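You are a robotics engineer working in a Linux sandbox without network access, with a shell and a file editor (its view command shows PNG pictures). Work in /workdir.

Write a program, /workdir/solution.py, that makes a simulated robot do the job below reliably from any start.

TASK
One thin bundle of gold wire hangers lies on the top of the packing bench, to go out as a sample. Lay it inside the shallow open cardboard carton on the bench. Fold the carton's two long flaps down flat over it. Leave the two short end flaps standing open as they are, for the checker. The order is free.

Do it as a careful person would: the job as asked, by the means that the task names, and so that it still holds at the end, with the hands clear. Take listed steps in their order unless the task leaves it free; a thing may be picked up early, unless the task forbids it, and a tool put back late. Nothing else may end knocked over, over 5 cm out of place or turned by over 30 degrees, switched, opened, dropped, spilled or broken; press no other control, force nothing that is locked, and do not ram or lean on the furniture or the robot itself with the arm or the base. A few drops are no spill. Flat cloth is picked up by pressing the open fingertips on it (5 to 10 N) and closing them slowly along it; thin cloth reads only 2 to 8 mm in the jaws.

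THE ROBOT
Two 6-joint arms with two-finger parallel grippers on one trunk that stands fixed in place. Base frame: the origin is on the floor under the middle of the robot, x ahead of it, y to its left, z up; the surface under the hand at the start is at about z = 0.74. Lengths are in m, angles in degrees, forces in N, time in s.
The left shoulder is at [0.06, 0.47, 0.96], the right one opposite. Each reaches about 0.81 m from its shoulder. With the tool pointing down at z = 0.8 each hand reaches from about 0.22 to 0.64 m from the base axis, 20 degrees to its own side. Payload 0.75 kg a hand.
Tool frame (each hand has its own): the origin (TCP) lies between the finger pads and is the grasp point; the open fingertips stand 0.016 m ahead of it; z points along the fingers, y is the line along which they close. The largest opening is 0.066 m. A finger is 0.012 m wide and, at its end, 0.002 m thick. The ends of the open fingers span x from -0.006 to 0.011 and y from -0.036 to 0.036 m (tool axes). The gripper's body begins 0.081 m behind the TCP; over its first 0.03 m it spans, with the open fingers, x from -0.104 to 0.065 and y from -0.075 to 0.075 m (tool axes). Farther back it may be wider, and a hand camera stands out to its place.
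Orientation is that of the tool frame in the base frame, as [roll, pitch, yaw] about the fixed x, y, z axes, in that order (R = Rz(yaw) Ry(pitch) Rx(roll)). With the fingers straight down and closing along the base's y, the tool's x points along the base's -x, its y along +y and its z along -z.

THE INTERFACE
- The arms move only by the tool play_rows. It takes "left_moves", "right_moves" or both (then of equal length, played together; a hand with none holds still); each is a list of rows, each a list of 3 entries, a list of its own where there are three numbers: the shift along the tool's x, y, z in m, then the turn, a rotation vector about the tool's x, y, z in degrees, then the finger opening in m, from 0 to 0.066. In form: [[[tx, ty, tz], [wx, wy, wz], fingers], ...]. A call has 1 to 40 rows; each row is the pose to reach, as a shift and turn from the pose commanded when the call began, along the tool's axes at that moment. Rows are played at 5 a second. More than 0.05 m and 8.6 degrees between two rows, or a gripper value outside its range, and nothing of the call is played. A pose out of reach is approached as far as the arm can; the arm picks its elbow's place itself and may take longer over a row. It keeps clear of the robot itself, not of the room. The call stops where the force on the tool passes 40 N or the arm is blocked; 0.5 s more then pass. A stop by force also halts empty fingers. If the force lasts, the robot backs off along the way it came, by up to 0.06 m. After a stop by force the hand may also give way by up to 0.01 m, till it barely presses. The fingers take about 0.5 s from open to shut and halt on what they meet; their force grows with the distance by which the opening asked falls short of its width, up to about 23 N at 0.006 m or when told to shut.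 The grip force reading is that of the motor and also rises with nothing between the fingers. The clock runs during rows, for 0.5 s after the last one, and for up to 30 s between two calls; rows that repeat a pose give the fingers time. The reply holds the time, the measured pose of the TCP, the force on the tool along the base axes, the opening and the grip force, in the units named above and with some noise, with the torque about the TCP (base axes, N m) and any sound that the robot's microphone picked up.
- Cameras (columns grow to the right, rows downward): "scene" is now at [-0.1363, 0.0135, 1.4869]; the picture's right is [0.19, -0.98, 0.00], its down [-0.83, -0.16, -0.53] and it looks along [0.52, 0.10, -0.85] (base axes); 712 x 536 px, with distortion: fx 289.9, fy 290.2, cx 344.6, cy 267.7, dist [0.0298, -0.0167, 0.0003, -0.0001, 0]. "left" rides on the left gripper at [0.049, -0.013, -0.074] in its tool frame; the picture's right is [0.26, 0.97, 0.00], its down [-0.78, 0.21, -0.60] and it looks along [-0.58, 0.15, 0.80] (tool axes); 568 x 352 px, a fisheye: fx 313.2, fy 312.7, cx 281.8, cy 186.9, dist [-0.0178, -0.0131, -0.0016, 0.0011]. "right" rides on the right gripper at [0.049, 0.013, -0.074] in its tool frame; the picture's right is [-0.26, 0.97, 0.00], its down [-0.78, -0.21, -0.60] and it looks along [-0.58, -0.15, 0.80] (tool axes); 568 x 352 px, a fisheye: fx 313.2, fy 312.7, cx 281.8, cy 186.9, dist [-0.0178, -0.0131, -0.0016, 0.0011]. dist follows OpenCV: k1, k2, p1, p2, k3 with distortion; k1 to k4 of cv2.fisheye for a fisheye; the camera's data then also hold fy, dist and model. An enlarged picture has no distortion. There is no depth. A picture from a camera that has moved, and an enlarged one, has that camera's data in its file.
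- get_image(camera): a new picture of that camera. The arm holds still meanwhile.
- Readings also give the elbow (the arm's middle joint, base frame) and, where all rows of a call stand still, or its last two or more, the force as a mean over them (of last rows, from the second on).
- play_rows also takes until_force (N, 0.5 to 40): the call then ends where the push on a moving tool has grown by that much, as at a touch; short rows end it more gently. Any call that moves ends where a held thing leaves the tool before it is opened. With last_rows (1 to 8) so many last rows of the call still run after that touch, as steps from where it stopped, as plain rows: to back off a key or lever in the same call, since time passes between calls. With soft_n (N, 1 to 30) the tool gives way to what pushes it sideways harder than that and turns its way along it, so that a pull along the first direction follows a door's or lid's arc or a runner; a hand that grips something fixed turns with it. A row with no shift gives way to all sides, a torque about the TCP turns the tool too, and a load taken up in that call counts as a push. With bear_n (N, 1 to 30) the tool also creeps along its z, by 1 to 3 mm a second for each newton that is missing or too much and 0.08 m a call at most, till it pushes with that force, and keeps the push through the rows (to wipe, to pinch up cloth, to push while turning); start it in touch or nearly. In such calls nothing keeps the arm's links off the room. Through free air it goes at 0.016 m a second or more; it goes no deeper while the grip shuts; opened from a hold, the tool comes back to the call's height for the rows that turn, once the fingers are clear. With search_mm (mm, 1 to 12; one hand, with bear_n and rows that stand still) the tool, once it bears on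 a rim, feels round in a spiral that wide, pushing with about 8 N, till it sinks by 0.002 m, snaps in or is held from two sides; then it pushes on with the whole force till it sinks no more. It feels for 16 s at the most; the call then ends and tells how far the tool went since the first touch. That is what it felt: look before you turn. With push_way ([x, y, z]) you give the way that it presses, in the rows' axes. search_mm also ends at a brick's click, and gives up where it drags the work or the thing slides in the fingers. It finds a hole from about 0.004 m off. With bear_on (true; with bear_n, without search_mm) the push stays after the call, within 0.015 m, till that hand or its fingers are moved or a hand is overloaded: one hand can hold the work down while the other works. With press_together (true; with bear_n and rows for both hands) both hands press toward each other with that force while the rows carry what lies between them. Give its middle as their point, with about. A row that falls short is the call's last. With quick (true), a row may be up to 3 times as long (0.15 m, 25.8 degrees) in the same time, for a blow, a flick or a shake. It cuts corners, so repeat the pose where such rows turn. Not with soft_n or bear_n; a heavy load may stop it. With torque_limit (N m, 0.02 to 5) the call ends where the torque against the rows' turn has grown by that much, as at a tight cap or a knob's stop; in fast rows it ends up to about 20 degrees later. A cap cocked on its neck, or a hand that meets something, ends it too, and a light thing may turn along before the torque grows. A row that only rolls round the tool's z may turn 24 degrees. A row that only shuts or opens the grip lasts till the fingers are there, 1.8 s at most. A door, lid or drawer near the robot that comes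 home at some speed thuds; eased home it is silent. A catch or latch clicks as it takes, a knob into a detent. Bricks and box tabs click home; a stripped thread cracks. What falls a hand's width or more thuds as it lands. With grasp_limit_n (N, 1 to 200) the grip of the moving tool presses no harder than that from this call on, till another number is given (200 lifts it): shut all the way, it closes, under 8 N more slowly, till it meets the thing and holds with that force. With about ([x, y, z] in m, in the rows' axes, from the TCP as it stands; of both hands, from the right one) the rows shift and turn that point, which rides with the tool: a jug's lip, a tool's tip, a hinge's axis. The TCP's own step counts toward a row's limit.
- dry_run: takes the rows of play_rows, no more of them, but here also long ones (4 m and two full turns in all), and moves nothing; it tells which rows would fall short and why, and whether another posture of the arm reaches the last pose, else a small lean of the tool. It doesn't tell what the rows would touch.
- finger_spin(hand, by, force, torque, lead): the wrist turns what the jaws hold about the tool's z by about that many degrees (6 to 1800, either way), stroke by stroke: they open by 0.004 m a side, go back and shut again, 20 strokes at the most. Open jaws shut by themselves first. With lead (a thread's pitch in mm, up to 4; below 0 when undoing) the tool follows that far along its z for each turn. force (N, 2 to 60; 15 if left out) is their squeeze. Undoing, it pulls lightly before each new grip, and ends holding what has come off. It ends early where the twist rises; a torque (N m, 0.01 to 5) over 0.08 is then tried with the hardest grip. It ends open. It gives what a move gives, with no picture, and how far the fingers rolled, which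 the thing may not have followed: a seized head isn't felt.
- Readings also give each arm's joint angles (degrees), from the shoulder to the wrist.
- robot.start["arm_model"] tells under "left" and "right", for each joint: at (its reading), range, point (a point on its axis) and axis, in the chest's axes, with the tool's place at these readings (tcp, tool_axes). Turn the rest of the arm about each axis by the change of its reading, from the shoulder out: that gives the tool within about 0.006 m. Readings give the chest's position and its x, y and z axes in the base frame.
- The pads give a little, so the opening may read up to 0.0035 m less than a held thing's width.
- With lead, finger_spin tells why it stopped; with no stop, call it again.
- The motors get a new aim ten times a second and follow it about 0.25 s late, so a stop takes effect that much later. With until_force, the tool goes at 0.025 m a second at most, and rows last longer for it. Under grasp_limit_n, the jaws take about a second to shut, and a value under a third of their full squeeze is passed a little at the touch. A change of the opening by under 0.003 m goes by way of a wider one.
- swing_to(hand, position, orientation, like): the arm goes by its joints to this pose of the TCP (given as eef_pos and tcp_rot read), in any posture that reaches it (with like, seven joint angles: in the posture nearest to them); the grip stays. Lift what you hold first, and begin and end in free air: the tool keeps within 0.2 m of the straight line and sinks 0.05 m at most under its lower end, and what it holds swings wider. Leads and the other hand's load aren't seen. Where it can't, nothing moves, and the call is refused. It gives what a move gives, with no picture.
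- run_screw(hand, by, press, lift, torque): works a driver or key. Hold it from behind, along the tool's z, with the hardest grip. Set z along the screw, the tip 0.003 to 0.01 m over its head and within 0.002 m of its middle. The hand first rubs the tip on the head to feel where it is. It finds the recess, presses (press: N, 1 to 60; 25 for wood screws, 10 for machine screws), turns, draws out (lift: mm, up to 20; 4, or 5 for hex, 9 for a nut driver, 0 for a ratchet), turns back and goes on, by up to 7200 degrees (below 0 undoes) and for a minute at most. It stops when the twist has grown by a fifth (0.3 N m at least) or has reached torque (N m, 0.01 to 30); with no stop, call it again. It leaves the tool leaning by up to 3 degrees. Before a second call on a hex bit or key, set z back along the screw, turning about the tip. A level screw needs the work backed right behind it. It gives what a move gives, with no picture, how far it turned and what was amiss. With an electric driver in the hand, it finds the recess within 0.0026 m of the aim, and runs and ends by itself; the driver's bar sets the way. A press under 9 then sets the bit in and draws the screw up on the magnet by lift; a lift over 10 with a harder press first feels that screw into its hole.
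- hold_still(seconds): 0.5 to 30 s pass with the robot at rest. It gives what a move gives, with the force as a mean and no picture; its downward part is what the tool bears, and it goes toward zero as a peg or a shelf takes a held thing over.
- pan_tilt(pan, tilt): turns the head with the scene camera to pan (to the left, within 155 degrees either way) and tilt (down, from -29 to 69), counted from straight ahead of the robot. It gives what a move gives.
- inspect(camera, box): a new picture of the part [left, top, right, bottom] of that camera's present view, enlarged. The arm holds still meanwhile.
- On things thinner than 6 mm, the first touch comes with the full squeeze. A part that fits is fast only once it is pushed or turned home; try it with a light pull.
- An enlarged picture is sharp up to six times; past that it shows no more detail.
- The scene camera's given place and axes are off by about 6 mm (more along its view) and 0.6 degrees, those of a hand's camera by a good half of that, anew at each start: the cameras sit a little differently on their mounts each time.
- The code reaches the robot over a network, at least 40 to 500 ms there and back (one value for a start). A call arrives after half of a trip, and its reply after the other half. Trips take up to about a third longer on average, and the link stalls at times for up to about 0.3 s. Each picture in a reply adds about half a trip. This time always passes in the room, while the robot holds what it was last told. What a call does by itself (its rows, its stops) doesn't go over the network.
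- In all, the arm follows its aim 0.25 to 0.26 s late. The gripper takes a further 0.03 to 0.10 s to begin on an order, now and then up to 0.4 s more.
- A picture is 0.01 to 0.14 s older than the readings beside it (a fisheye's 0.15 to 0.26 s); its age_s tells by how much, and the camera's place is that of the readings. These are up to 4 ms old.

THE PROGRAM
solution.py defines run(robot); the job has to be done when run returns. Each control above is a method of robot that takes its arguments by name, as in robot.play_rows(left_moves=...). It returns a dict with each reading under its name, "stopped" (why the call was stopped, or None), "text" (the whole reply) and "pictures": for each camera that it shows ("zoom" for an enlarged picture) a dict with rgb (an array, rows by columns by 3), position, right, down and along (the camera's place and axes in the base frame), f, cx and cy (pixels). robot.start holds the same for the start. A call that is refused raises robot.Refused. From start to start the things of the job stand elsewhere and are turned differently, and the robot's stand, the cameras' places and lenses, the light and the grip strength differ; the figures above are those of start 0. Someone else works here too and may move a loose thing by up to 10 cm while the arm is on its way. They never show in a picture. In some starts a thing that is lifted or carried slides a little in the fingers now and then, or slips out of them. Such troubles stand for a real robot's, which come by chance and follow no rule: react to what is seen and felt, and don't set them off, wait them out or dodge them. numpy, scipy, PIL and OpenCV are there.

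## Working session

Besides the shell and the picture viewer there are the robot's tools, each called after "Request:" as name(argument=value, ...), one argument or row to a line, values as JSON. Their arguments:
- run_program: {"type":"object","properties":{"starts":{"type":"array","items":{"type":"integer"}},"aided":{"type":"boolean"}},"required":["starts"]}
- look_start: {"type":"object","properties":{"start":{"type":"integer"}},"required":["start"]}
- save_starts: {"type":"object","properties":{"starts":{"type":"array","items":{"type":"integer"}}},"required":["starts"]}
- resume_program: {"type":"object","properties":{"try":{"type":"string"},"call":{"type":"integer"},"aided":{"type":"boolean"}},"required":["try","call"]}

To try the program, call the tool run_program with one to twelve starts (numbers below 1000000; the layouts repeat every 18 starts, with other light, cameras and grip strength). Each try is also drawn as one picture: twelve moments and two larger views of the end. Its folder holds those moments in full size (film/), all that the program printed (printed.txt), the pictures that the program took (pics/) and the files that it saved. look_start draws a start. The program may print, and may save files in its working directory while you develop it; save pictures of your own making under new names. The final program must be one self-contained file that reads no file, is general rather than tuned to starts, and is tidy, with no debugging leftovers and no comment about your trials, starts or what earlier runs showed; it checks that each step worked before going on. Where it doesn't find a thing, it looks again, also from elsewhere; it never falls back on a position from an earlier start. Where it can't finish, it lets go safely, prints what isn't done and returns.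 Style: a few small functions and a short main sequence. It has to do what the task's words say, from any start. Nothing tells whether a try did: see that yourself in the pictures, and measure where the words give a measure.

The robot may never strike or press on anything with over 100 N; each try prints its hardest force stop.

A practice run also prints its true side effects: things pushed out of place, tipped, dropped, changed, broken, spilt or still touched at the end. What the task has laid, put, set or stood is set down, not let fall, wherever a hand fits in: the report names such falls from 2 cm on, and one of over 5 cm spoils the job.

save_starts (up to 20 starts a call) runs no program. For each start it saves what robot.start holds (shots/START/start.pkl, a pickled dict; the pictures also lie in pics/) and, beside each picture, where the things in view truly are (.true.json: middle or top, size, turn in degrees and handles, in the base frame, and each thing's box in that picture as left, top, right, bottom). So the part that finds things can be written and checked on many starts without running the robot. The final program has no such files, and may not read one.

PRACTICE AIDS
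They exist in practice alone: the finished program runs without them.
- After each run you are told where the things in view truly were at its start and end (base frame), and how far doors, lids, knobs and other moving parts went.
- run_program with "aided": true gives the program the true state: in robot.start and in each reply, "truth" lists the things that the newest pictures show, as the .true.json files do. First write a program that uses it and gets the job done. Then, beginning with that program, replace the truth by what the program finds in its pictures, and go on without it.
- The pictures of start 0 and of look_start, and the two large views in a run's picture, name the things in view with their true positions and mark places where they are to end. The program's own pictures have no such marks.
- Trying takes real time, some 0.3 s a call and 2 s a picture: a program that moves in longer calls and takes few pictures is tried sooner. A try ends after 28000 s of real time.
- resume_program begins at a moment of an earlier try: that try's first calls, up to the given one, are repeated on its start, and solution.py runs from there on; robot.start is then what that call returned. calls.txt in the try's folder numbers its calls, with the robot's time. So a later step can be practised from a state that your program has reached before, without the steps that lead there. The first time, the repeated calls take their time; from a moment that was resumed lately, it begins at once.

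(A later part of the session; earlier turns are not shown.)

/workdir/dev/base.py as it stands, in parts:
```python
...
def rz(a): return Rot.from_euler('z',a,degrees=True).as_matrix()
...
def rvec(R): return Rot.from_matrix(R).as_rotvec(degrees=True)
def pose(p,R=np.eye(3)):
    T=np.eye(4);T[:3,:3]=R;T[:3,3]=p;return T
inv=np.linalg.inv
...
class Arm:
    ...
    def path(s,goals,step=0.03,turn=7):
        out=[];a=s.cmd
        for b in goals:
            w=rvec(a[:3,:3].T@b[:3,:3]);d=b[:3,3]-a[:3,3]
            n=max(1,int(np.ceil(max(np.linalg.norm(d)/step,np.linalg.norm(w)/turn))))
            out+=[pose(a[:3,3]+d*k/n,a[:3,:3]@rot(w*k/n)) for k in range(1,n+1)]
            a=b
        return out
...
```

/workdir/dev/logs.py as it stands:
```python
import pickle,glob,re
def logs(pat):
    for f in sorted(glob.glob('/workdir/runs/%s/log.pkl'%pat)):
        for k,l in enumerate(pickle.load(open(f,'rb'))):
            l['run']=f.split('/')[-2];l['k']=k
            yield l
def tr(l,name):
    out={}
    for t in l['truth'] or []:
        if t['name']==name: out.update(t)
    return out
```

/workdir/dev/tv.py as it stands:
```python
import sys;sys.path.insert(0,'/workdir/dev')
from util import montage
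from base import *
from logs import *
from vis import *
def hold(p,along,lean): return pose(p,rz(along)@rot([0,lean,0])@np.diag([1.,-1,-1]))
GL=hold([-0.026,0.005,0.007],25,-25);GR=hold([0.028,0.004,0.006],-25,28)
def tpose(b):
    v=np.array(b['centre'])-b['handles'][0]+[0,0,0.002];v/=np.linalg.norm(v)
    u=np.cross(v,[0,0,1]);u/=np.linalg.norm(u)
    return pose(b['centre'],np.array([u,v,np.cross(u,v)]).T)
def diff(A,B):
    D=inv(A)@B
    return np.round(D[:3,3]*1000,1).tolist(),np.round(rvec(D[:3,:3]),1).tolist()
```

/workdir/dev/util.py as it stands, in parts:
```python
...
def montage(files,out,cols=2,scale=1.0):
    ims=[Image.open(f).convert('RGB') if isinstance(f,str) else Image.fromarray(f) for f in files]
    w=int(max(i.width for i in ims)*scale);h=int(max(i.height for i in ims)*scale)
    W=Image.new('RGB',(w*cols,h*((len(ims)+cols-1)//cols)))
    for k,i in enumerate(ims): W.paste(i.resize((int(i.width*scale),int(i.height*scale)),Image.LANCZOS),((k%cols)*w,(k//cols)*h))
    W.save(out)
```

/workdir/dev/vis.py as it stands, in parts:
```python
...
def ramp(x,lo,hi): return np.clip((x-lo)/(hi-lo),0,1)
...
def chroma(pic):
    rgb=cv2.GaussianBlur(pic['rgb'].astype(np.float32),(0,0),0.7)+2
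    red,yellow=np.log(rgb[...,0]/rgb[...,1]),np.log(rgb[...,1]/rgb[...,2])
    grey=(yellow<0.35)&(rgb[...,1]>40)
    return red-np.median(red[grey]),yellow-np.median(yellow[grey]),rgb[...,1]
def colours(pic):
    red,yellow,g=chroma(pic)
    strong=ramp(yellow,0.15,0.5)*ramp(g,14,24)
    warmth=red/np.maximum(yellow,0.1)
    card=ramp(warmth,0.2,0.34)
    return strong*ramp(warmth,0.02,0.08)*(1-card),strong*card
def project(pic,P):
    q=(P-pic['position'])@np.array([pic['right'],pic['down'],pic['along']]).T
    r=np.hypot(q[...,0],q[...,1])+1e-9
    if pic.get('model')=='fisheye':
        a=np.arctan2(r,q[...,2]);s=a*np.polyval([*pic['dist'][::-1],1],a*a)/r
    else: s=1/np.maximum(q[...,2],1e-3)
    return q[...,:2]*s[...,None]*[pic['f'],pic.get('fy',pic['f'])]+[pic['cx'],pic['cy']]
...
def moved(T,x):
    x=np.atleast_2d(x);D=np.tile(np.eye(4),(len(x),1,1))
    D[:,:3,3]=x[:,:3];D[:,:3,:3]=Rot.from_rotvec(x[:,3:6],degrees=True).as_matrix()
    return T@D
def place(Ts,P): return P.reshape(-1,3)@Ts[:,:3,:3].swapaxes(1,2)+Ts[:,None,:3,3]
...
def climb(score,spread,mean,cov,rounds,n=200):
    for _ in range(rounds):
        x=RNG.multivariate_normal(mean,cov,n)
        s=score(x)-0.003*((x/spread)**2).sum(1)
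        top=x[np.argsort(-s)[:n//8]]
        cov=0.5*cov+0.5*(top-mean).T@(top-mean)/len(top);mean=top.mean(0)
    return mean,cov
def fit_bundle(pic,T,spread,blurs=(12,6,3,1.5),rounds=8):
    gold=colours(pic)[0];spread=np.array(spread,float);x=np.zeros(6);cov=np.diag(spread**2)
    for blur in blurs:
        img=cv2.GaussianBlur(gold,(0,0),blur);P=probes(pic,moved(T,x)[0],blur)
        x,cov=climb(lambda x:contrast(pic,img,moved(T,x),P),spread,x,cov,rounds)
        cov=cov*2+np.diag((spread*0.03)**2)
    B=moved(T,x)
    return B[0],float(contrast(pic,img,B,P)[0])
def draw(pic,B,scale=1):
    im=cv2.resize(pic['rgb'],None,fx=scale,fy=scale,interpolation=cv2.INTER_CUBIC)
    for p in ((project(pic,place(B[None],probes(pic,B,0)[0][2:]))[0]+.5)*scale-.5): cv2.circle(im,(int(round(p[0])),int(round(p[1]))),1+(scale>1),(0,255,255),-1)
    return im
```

View /workdir/runs/010_start19/film.png

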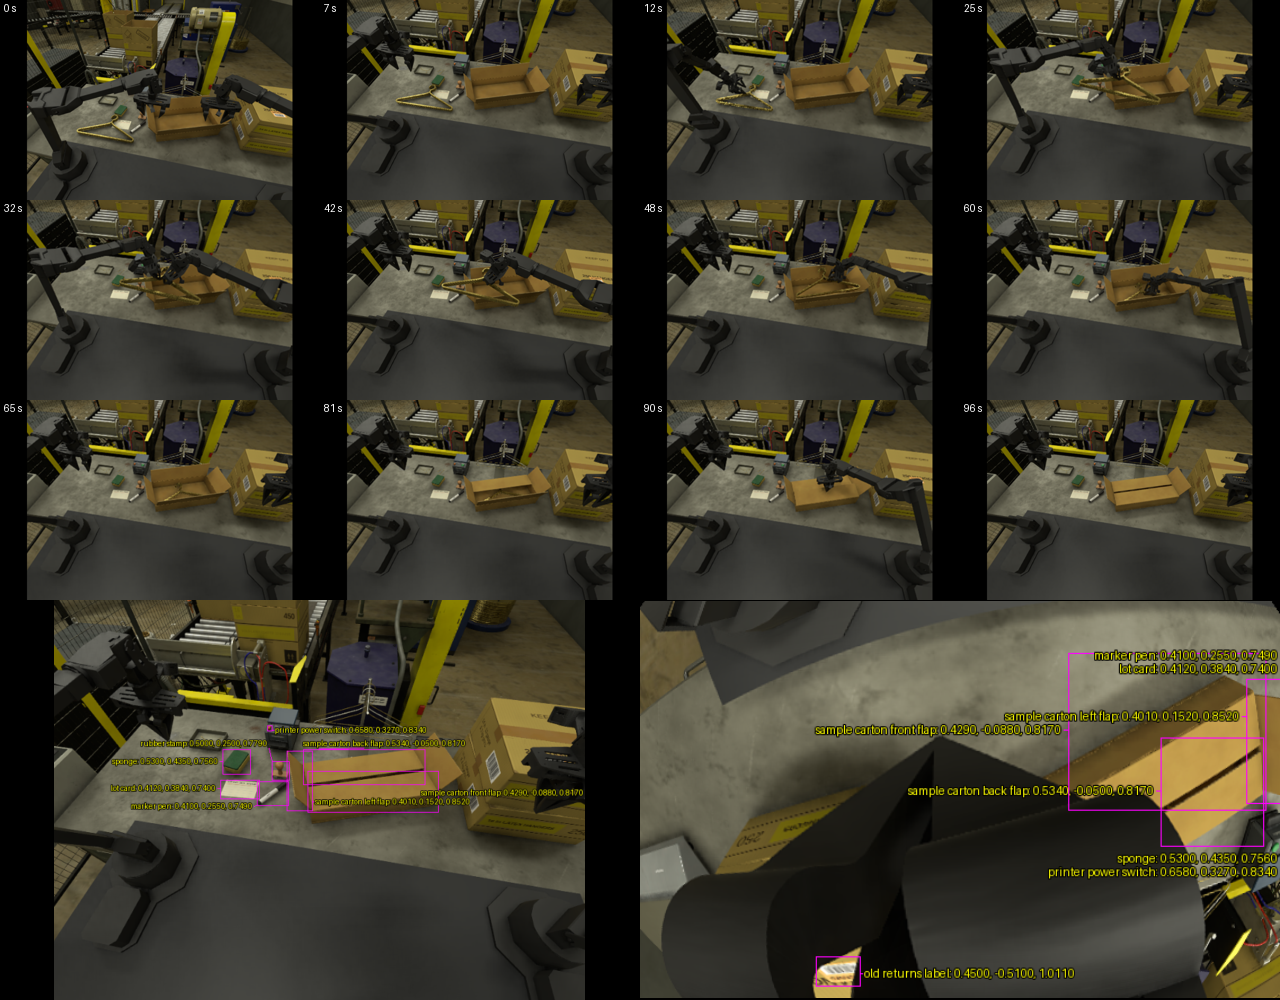

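```bash
cd /workdir && cat > dev/t.py <<'E'
import sys;sys.path.insert(0,'/workdir/dev')
from tv import *
ims=[]
for l in list(logs('009*'))+list(logs('01*')):
    if l['tag']=='carton':
        g,c=colours(l['pic'])
        ims+=[l['pic']['rgb'],(np.dstack([g,c,c*0])*255).astype(np.uint8)]
montage(ims[:12],'/workdir/pics/m.png',cols=4,scale=0.65)
E
python dev/t.py
```

```text
(no output)
```

View /workdir/pics/m.png

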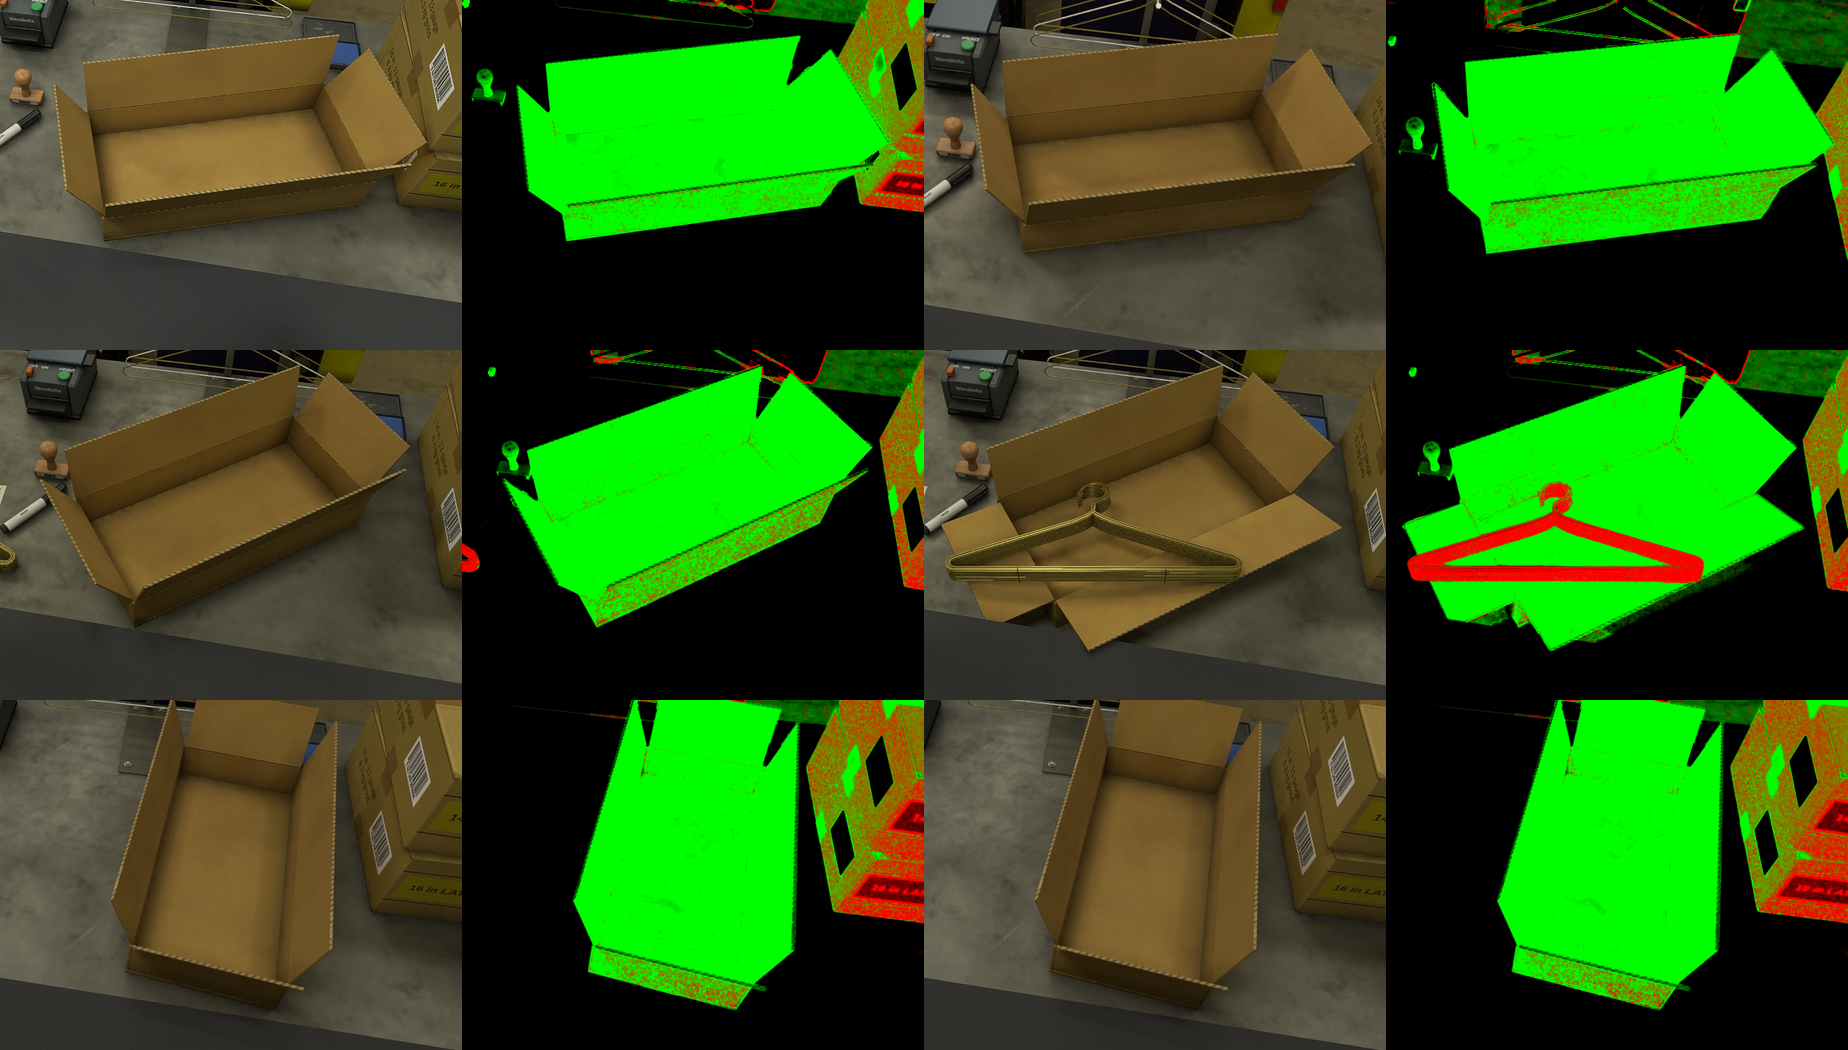

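```bash
cd /workdir && cat > dev/t.py <<'E'
import sys;sys.path.insert(0,'/workdir/dev')
from tv import *
ims=[]
for l in list(logs('009*'))+list(logs('01*')):
    if l['tag']=='handover' and l['cam']=='right':
        g,c=colours(l['pic'])
        ims+=[l['pic']['rgb'],(np.dstack([g,c,c*0])*255).astype(np.uint8)]
montage(ims[:12],'/workdir/pics/m.png',cols=4,scale=0.85)
E
python dev/t.py
```

```text
(no output)
```

View /workdir/pics/m.png

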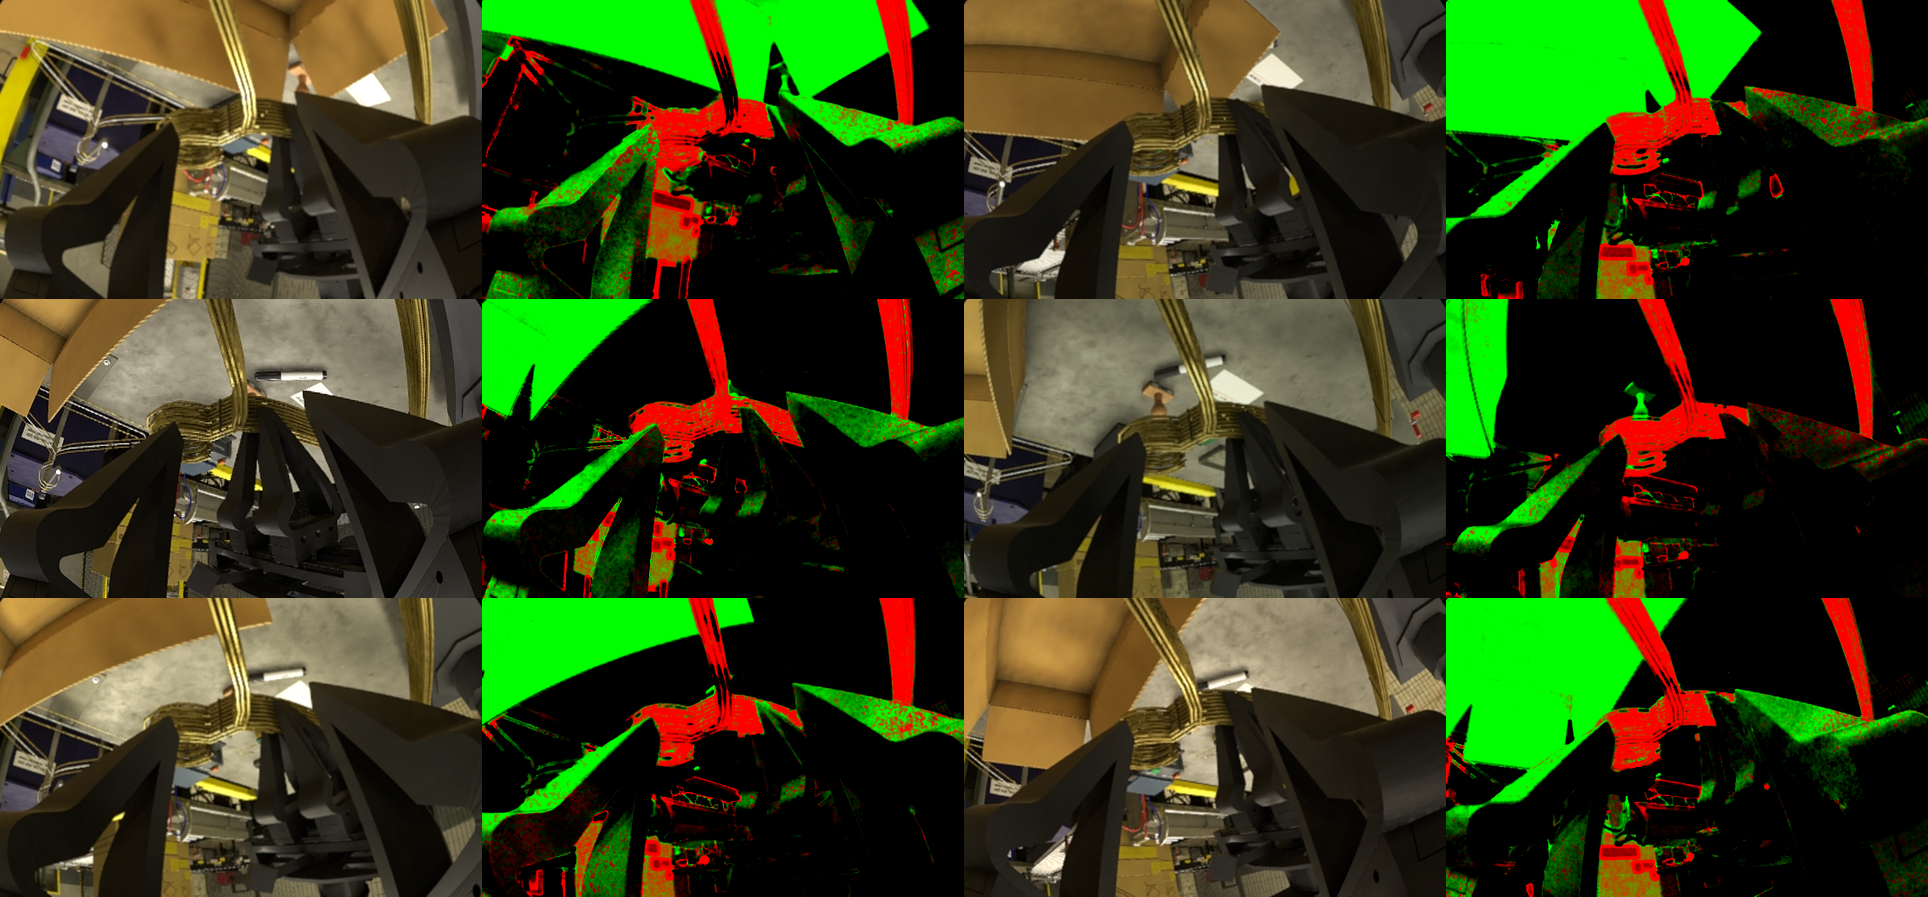

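```bash
cd /workdir && cat > dev/t.py <<'E'
import sys;sys.path.insert(0,'/workdir/dev')
from tv import *
ims=[]
for l in list(logs('009*'))+list(logs('01*')):
    if l['tag']=='handover' and l['cam']=='right':
        r,y,g=chroma(l['pic'])
        ims+=[cv2.applyColorMap((ramp(y,0,1.5)*255).astype(np.uint8),cv2.COLORMAP_TURBO)[...,::-1],cv2.applyColorMap((ramp(r/np.maximum(y,0.1),-0.1,0.6)*255).astype(np.uint8),cv2.COLORMAP_TURBO)[...,::-1]]
montage(ims[:12],'/workdir/pics/m.png',cols=4,scale=0.85)
E
python dev/t.py
```

```text
(no output)
```

View /workdir/pics/m.png

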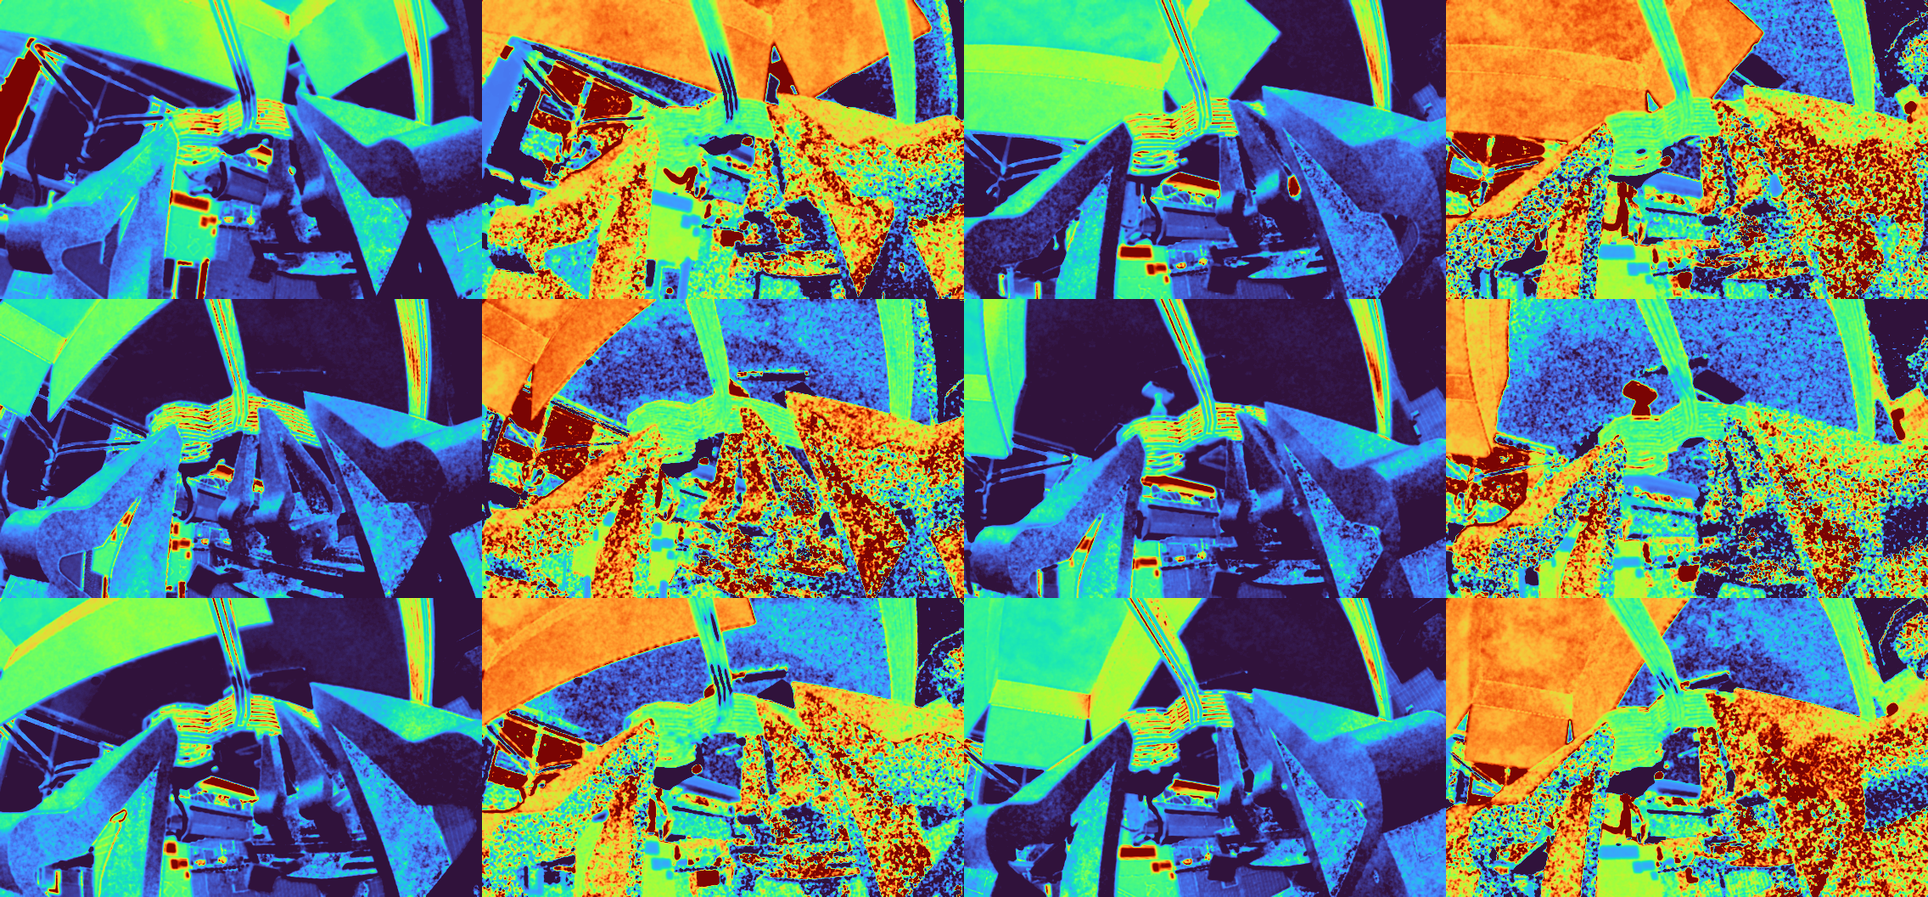

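```bash
cd /workdir && cat > dev/vc.py <<'E'
from vis import *
import itertools
BODY=np.array(list(itertools.product((-.2125,.2125),(-.105,.105),(-.077,-.002))))
# outward direction, hinge middle, half width, length
FLAPS=[([0,1,0],[0,.103,0],.2085,.097),([0,-1,0],[0,-.103,0],.2085,.097),([1,0,0],[.2105,0,-.005],.1,.095),([-1,0,0],[-.2105,0,-.005],.1,.095)]
def corners(angles,flaps=None):
    a=np.radians(angles);parts=[np.tile(BODY,(len(a),1,1))]
    for k,(out,hinge,half,length) in enumerate(flaps or FLAPS):
        along=np.cross(out,[0,0,half])
        up=length*(np.outer(np.cos(a[:,k]),[0,0,1])-np.outer(np.sin(a[:,k]),out))
        parts.append(hinge+np.stack([along+0*up,along+up,up-along,0*up-along],1))
    return np.concatenate(parts,1)
def cover(pic,img,Ts,angles):
    P=corners(angles)@Ts[:,:3,:3].swapaxes(1,2)+Ts[:,None,:3,3]
    scale=img.shape[1]/pic['rgb'].shape[1]
    uv=(((project(pic,P)+.5)*scale-.5).clip(-2000,2000)*16).round().astype(np.int32)
    out=[]
    for c in uv:
        mask=np.zeros(img.shape,np.uint8)
        for poly in (cv2.convexHull(c[:8]),*c[8:].reshape(4,4,2)): cv2.fillConvexPoly(mask,poly,1,cv2.LINE_8,4)
        out.append(cv2.mean(img,mask)[0]*cv2.countNonZero(mask))
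    return np.array(out)
def rim(card,blur,pxm):
    scale=min(1,3/blur)
    img=cv2.resize(card,None,fx=scale,fy=scale,interpolation=cv2.INTER_AREA);s=blur*scale
    return (img-cv2.GaussianBlur(img,(0,0),s))/(0.4*s*1.6*pxm*scale)
def fit_carton(pic,T,angles,spread,blurs=(24,10,4),rounds=8):
    card=colours(pic)[1];spread=np.array(spread,float);x=np.zeros(10);cov=np.diag(spread**2)
    pxm=pic['f']/np.linalg.norm(T[:3,3]-pic['position'])
    for blur in blurs:
        img=rim(card,blur,pxm)
        x,cov=climb(lambda x:cover(pic,img,moved(T,x),angles+x[:,6:]),spread,x,cov,rounds)
        cov=cov*2+np.diag((spread*0.03)**2)
    C=moved(T,x);angles=angles+x[6:]
    return C[0],angles,float(cover(pic,img,C,angles[None])[0])
def drawc(pic,C,angles,im=None):
    im=pic['rgb'].copy() if im is None else im
    uv=(project(pic,place(C[None],corners(angles[None])[0])[0])*16).round().astype(np.int32)
    for poly in (uv[[0,2,6,4]],*uv[8:].reshape(4,4,2)): cv2.polylines(im,[poly],True,(0,255,255),1,cv2.LINE_AA,4)
    return im
E
cat > dev/t2.py <<'E'
import sys;sys.path.insert(0,'/workdir/dev')
from tv import *
from vc import *
ims=[];rng=np.random.default_rng(1)
want=eval(sys.argv[1]);spread=np.array(eval(sys.argv[2]),float);blurs=eval(sys.argv[3])
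def ctrue(l):
    c=tr(l,'sample carton')
    return pose([*(c.get('centre') or c['top'])[:2],0.817],rz(c['yaw'])),np.array([tr(l,'sample carton %s flap'%n).get('now',np.nan) for n in ('back','front','right','left')])
if __name__=='__main__':
  for l in list(logs('009*'))+list(logs('01*')):
    if (l['tag'],l['cam']) in want:
        T,A=ctrue(l);t=time.time()
        res=[fit_carton(l['pic'],moved(T,rng.normal(size=6)*spread[:6]*0.8*(k>0))[0],np.array([-15.,-15,-30,-30]),spread,blurs) for k in range(3)]
        B,a,s=max(res,key=lambda r:r[2])
        print(l['run'],l['tag'],np.round((B-T)[:3,3]*1000,1),np.round(rvec(B[:3,:3]@T[:3,:3].T),1),A,a.round(1),[round(r[2],2) for r in res],[round(float(np.abs(r[0]-B)[:3,3].max()*1000),1) for r in res],[round(float(np.abs(rvec(r[0][:3,:3].T@B[:3,:3])).max()),1) for r in res],round((time.time()-t)/3,2))
        ims.append(drawc(l['pic'],B,a))
  montage(ims[:12],'/workdir/pics/m.png',cols=3,scale=0.9)
E
python dev/t2.py "[('carton','zoom')]" "[.02,.02,.01,1,1,5,10,10,10,10]" "(24,10,4)"
```

```text
009_start0 carton [ 7.4  3.1 -2.6] [-0.5  0.1  0.6] [-10. -20. -30. -30.] [ -8.  -24.2 -32.9 -30.1] [0.74, 0.74, 0.74] [0.6, 0.0, 0.2] [0.0, 0.0, 0.1] 0.87
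010_start19 carton [-1.4 -5.7 -2.5] [-0.2 -0.2 -0.7] [-10. -20.  nan -30.] [ -7.4 -22.4 -30.7 -29.4] [0.74, 0.72, 0.75] [1.3, 0.3, 0.0] [0.6, 0.6, 0.0] 0.96
010_start21 carton [ 7.8  5.2 -9.7] [-0.6  0.1 -1. ] [-10. -20.  nan -30.] [ -8.5 -22.7 -31.2 -29.6] [0.71, 0.71, 0.71] [0.6, 0.9, 0.0] [0.0, 0.3, 0.0] 0.95
010_start21 carton [ 6.1  5.3 -9. ] [-1.4  0.6 -0.5] [-10.7 -75.8   nan -88.9] [ -9.8  -6.3 -30.4 -85.9] [0.52, 0.54, 0.54] [0.3, 0.0, 0.6] [0.2, 0.0, 0.5] 0.92
010_start23 carton [ 3.1 -3.9 -0.6] [-0.2 -1.1  0.7] [-10. -20. -30.  nan] [ -9.4 -20.7 -28.6 -40. ] [0.56, 0.57, 0.58] [0.3, 1.3, 0.0] [0.3, 0.6, 0.0] 0.89
010_start23 carton [ 3.3 -3.7 -1.1] [-0.6 -1.   0.6] [-10. -20. -30.  nan] [-10.  -20.2 -27.3 -39.1] [0.57, 0.58, 0.57] [1.1, 0.0, 2.5] [0.2, 0.0, 0.2] 0.86
010_start23 carton [ 2.7 -3.5  0.2] [-0.5 -0.8  0.6] [-10. -20. -30.  nan] [ -9.7 -20.2 -28.1 -38.6] [0.57, 0.57, 0.57] [0.1, 0.0, 3.1] [0.1, 0.0, 0.8] 0.88
010_start28 carton [11.7 -4.7 -9.1] [ 1.  -0.4  1.1] [-10. -20.  nan -30.] [-13.7 -18.6 -35.4 -29.2] [0.59, 0.59, 0.61] [0.6, 0.8, 0.0] [0.3, 0.8, 0.0] 1.02
010_start28 carton [11.9 -4.3 -9.5] [ 0.1 -0.7  1. ] [-10. -20.  nan -30.] [-12.4 -18.6 -35.  -29.4] [0.6, 0.61, 0.6] [0.5, 0.0, 0.4] [0.3, 0.0, 0.5] 1.43
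010_start29 carton [  3.5   4.1 -11.3] [-1.   0.2 -0.5] [-10. -20. -30.  nan] [ -8.7 -19.  -29.8 -36.9] [0.55, 0.55, 0.55] [0.2, 0.0, 0.8] [0.1, 0.0, 0.4] 1.08
010_start30 carton [ 6.2 -7.8  4.5] [ 1.  -0.8  0.2] [-10. -20.  nan -30.] [-11.3 -18.5 -37.8 -29.6] [0.56, 0.56, 0.54] [0.0, 2.7, 5.7] [0.0, 0.2, 0.8] 0.88
```

View /workdir/pics/m.png

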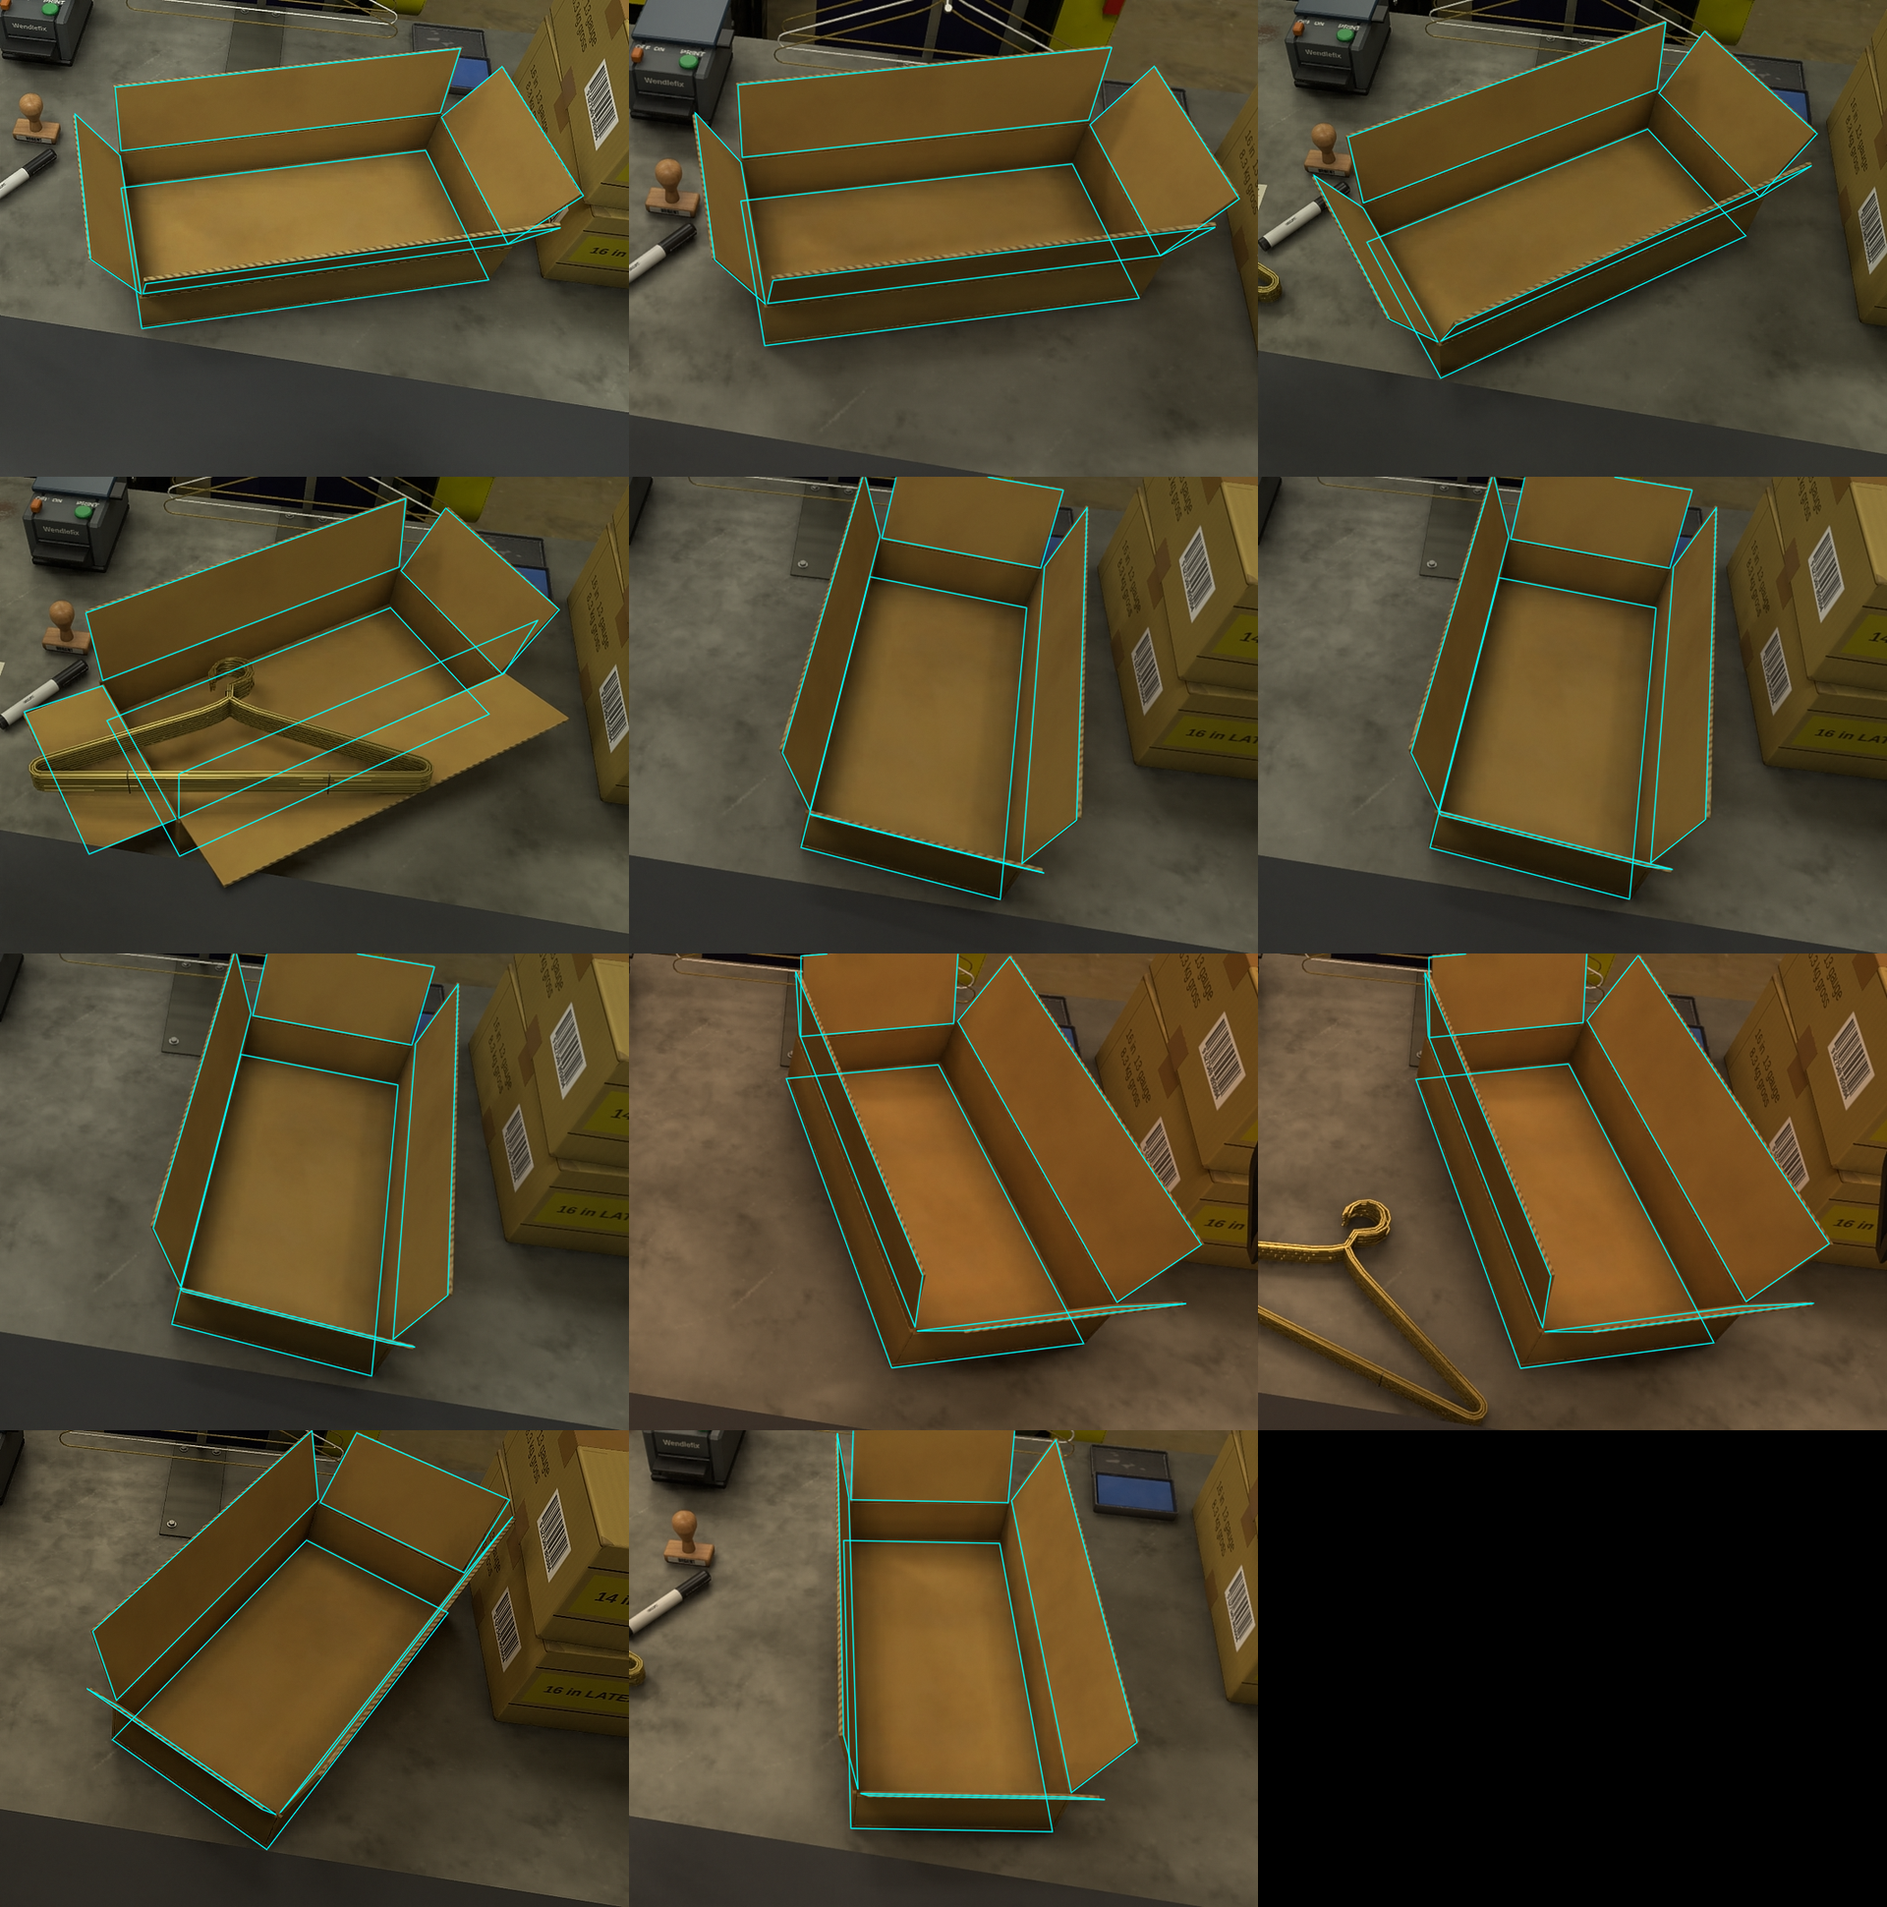

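```bash
cd /workdir && cat > dev/t3.py <<'E'
import sys;sys.path.insert(0,'/workdir/dev')
from tv import *
from vc import *
from t2 import ctrue
ims=[];rng=np.random.default_rng(1)
Cs={}
for l in list(logs('009*'))+list(logs('01*')):
    if l['tag']=='carton' and l['run'] not in Cs:
        T,A=ctrue(l);Cs[l['run']]=fit_carton(l['pic'],T,np.array([-15.,-15,-30,-30]),[.02,.02,.01,1,1,5,10,10,10,10])
    if l['cam']=='zoom' and l['tag'] in sys.argv[1].split(','):
        b=tr(l,'thin hanger bundle')
        if not b: continue
        T=tpose(b);t=time.time();spread=np.array([.015,.015,.015,6,10,6])
        res=[fit_bundle(l['pic'],moved(T,rng.normal(size=6)*spread*0.8*(k>0))[0],spread,(16,8,4,2)) for k in range(3)]
        B,s=max(res,key=lambda r:r[1])
        Ct,A=ctrue(l);C0,a0,_=Cs[l['run']]
        C,a,sc=fit_carton(l['pic'],C0,a0,[.01,.01,.003,.3,.3,2,3,3,3,3],(10,4))
        print(l['run'],l['tag'],'rel',diff(inv(Ct)@T,inv(C)@B),'rel0',diff(inv(Ct)@T,inv(C0)@B),round(sc,2),[round(r[1],2) for r in res],[round(float(np.abs(r[0]-B)[:3,3].max()*1000),1) for r in res],[round(float(np.abs(rvec(r[0][:3,:3].T@B[:3,:3])).max()),1) for r in res])
        ims.append(drawc(l['pic'],C,a,draw(l['pic'],B,1)))
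montage(ims[:12],'/workdir/pics/m.png',cols=3,scale=0.88)
E
python dev/t3.py hover0.21,hover0.14,laid
```

```text
Traceback (most recent call last):
  File "/workdir/dev/t3.py", line 4, in <module>
    from t2 import ctrue
  File "/workdir/dev/t2.py", line 5, in <module>
    want=eval(sys.argv[1]);spread=np.array(eval(sys.argv[2]),float);blurs=eval(sys.argv[3])
  File "<string>", line 1
    hover0.21,hover0.14,laid
          ^^^
SyntaxError: invalid syntax
```

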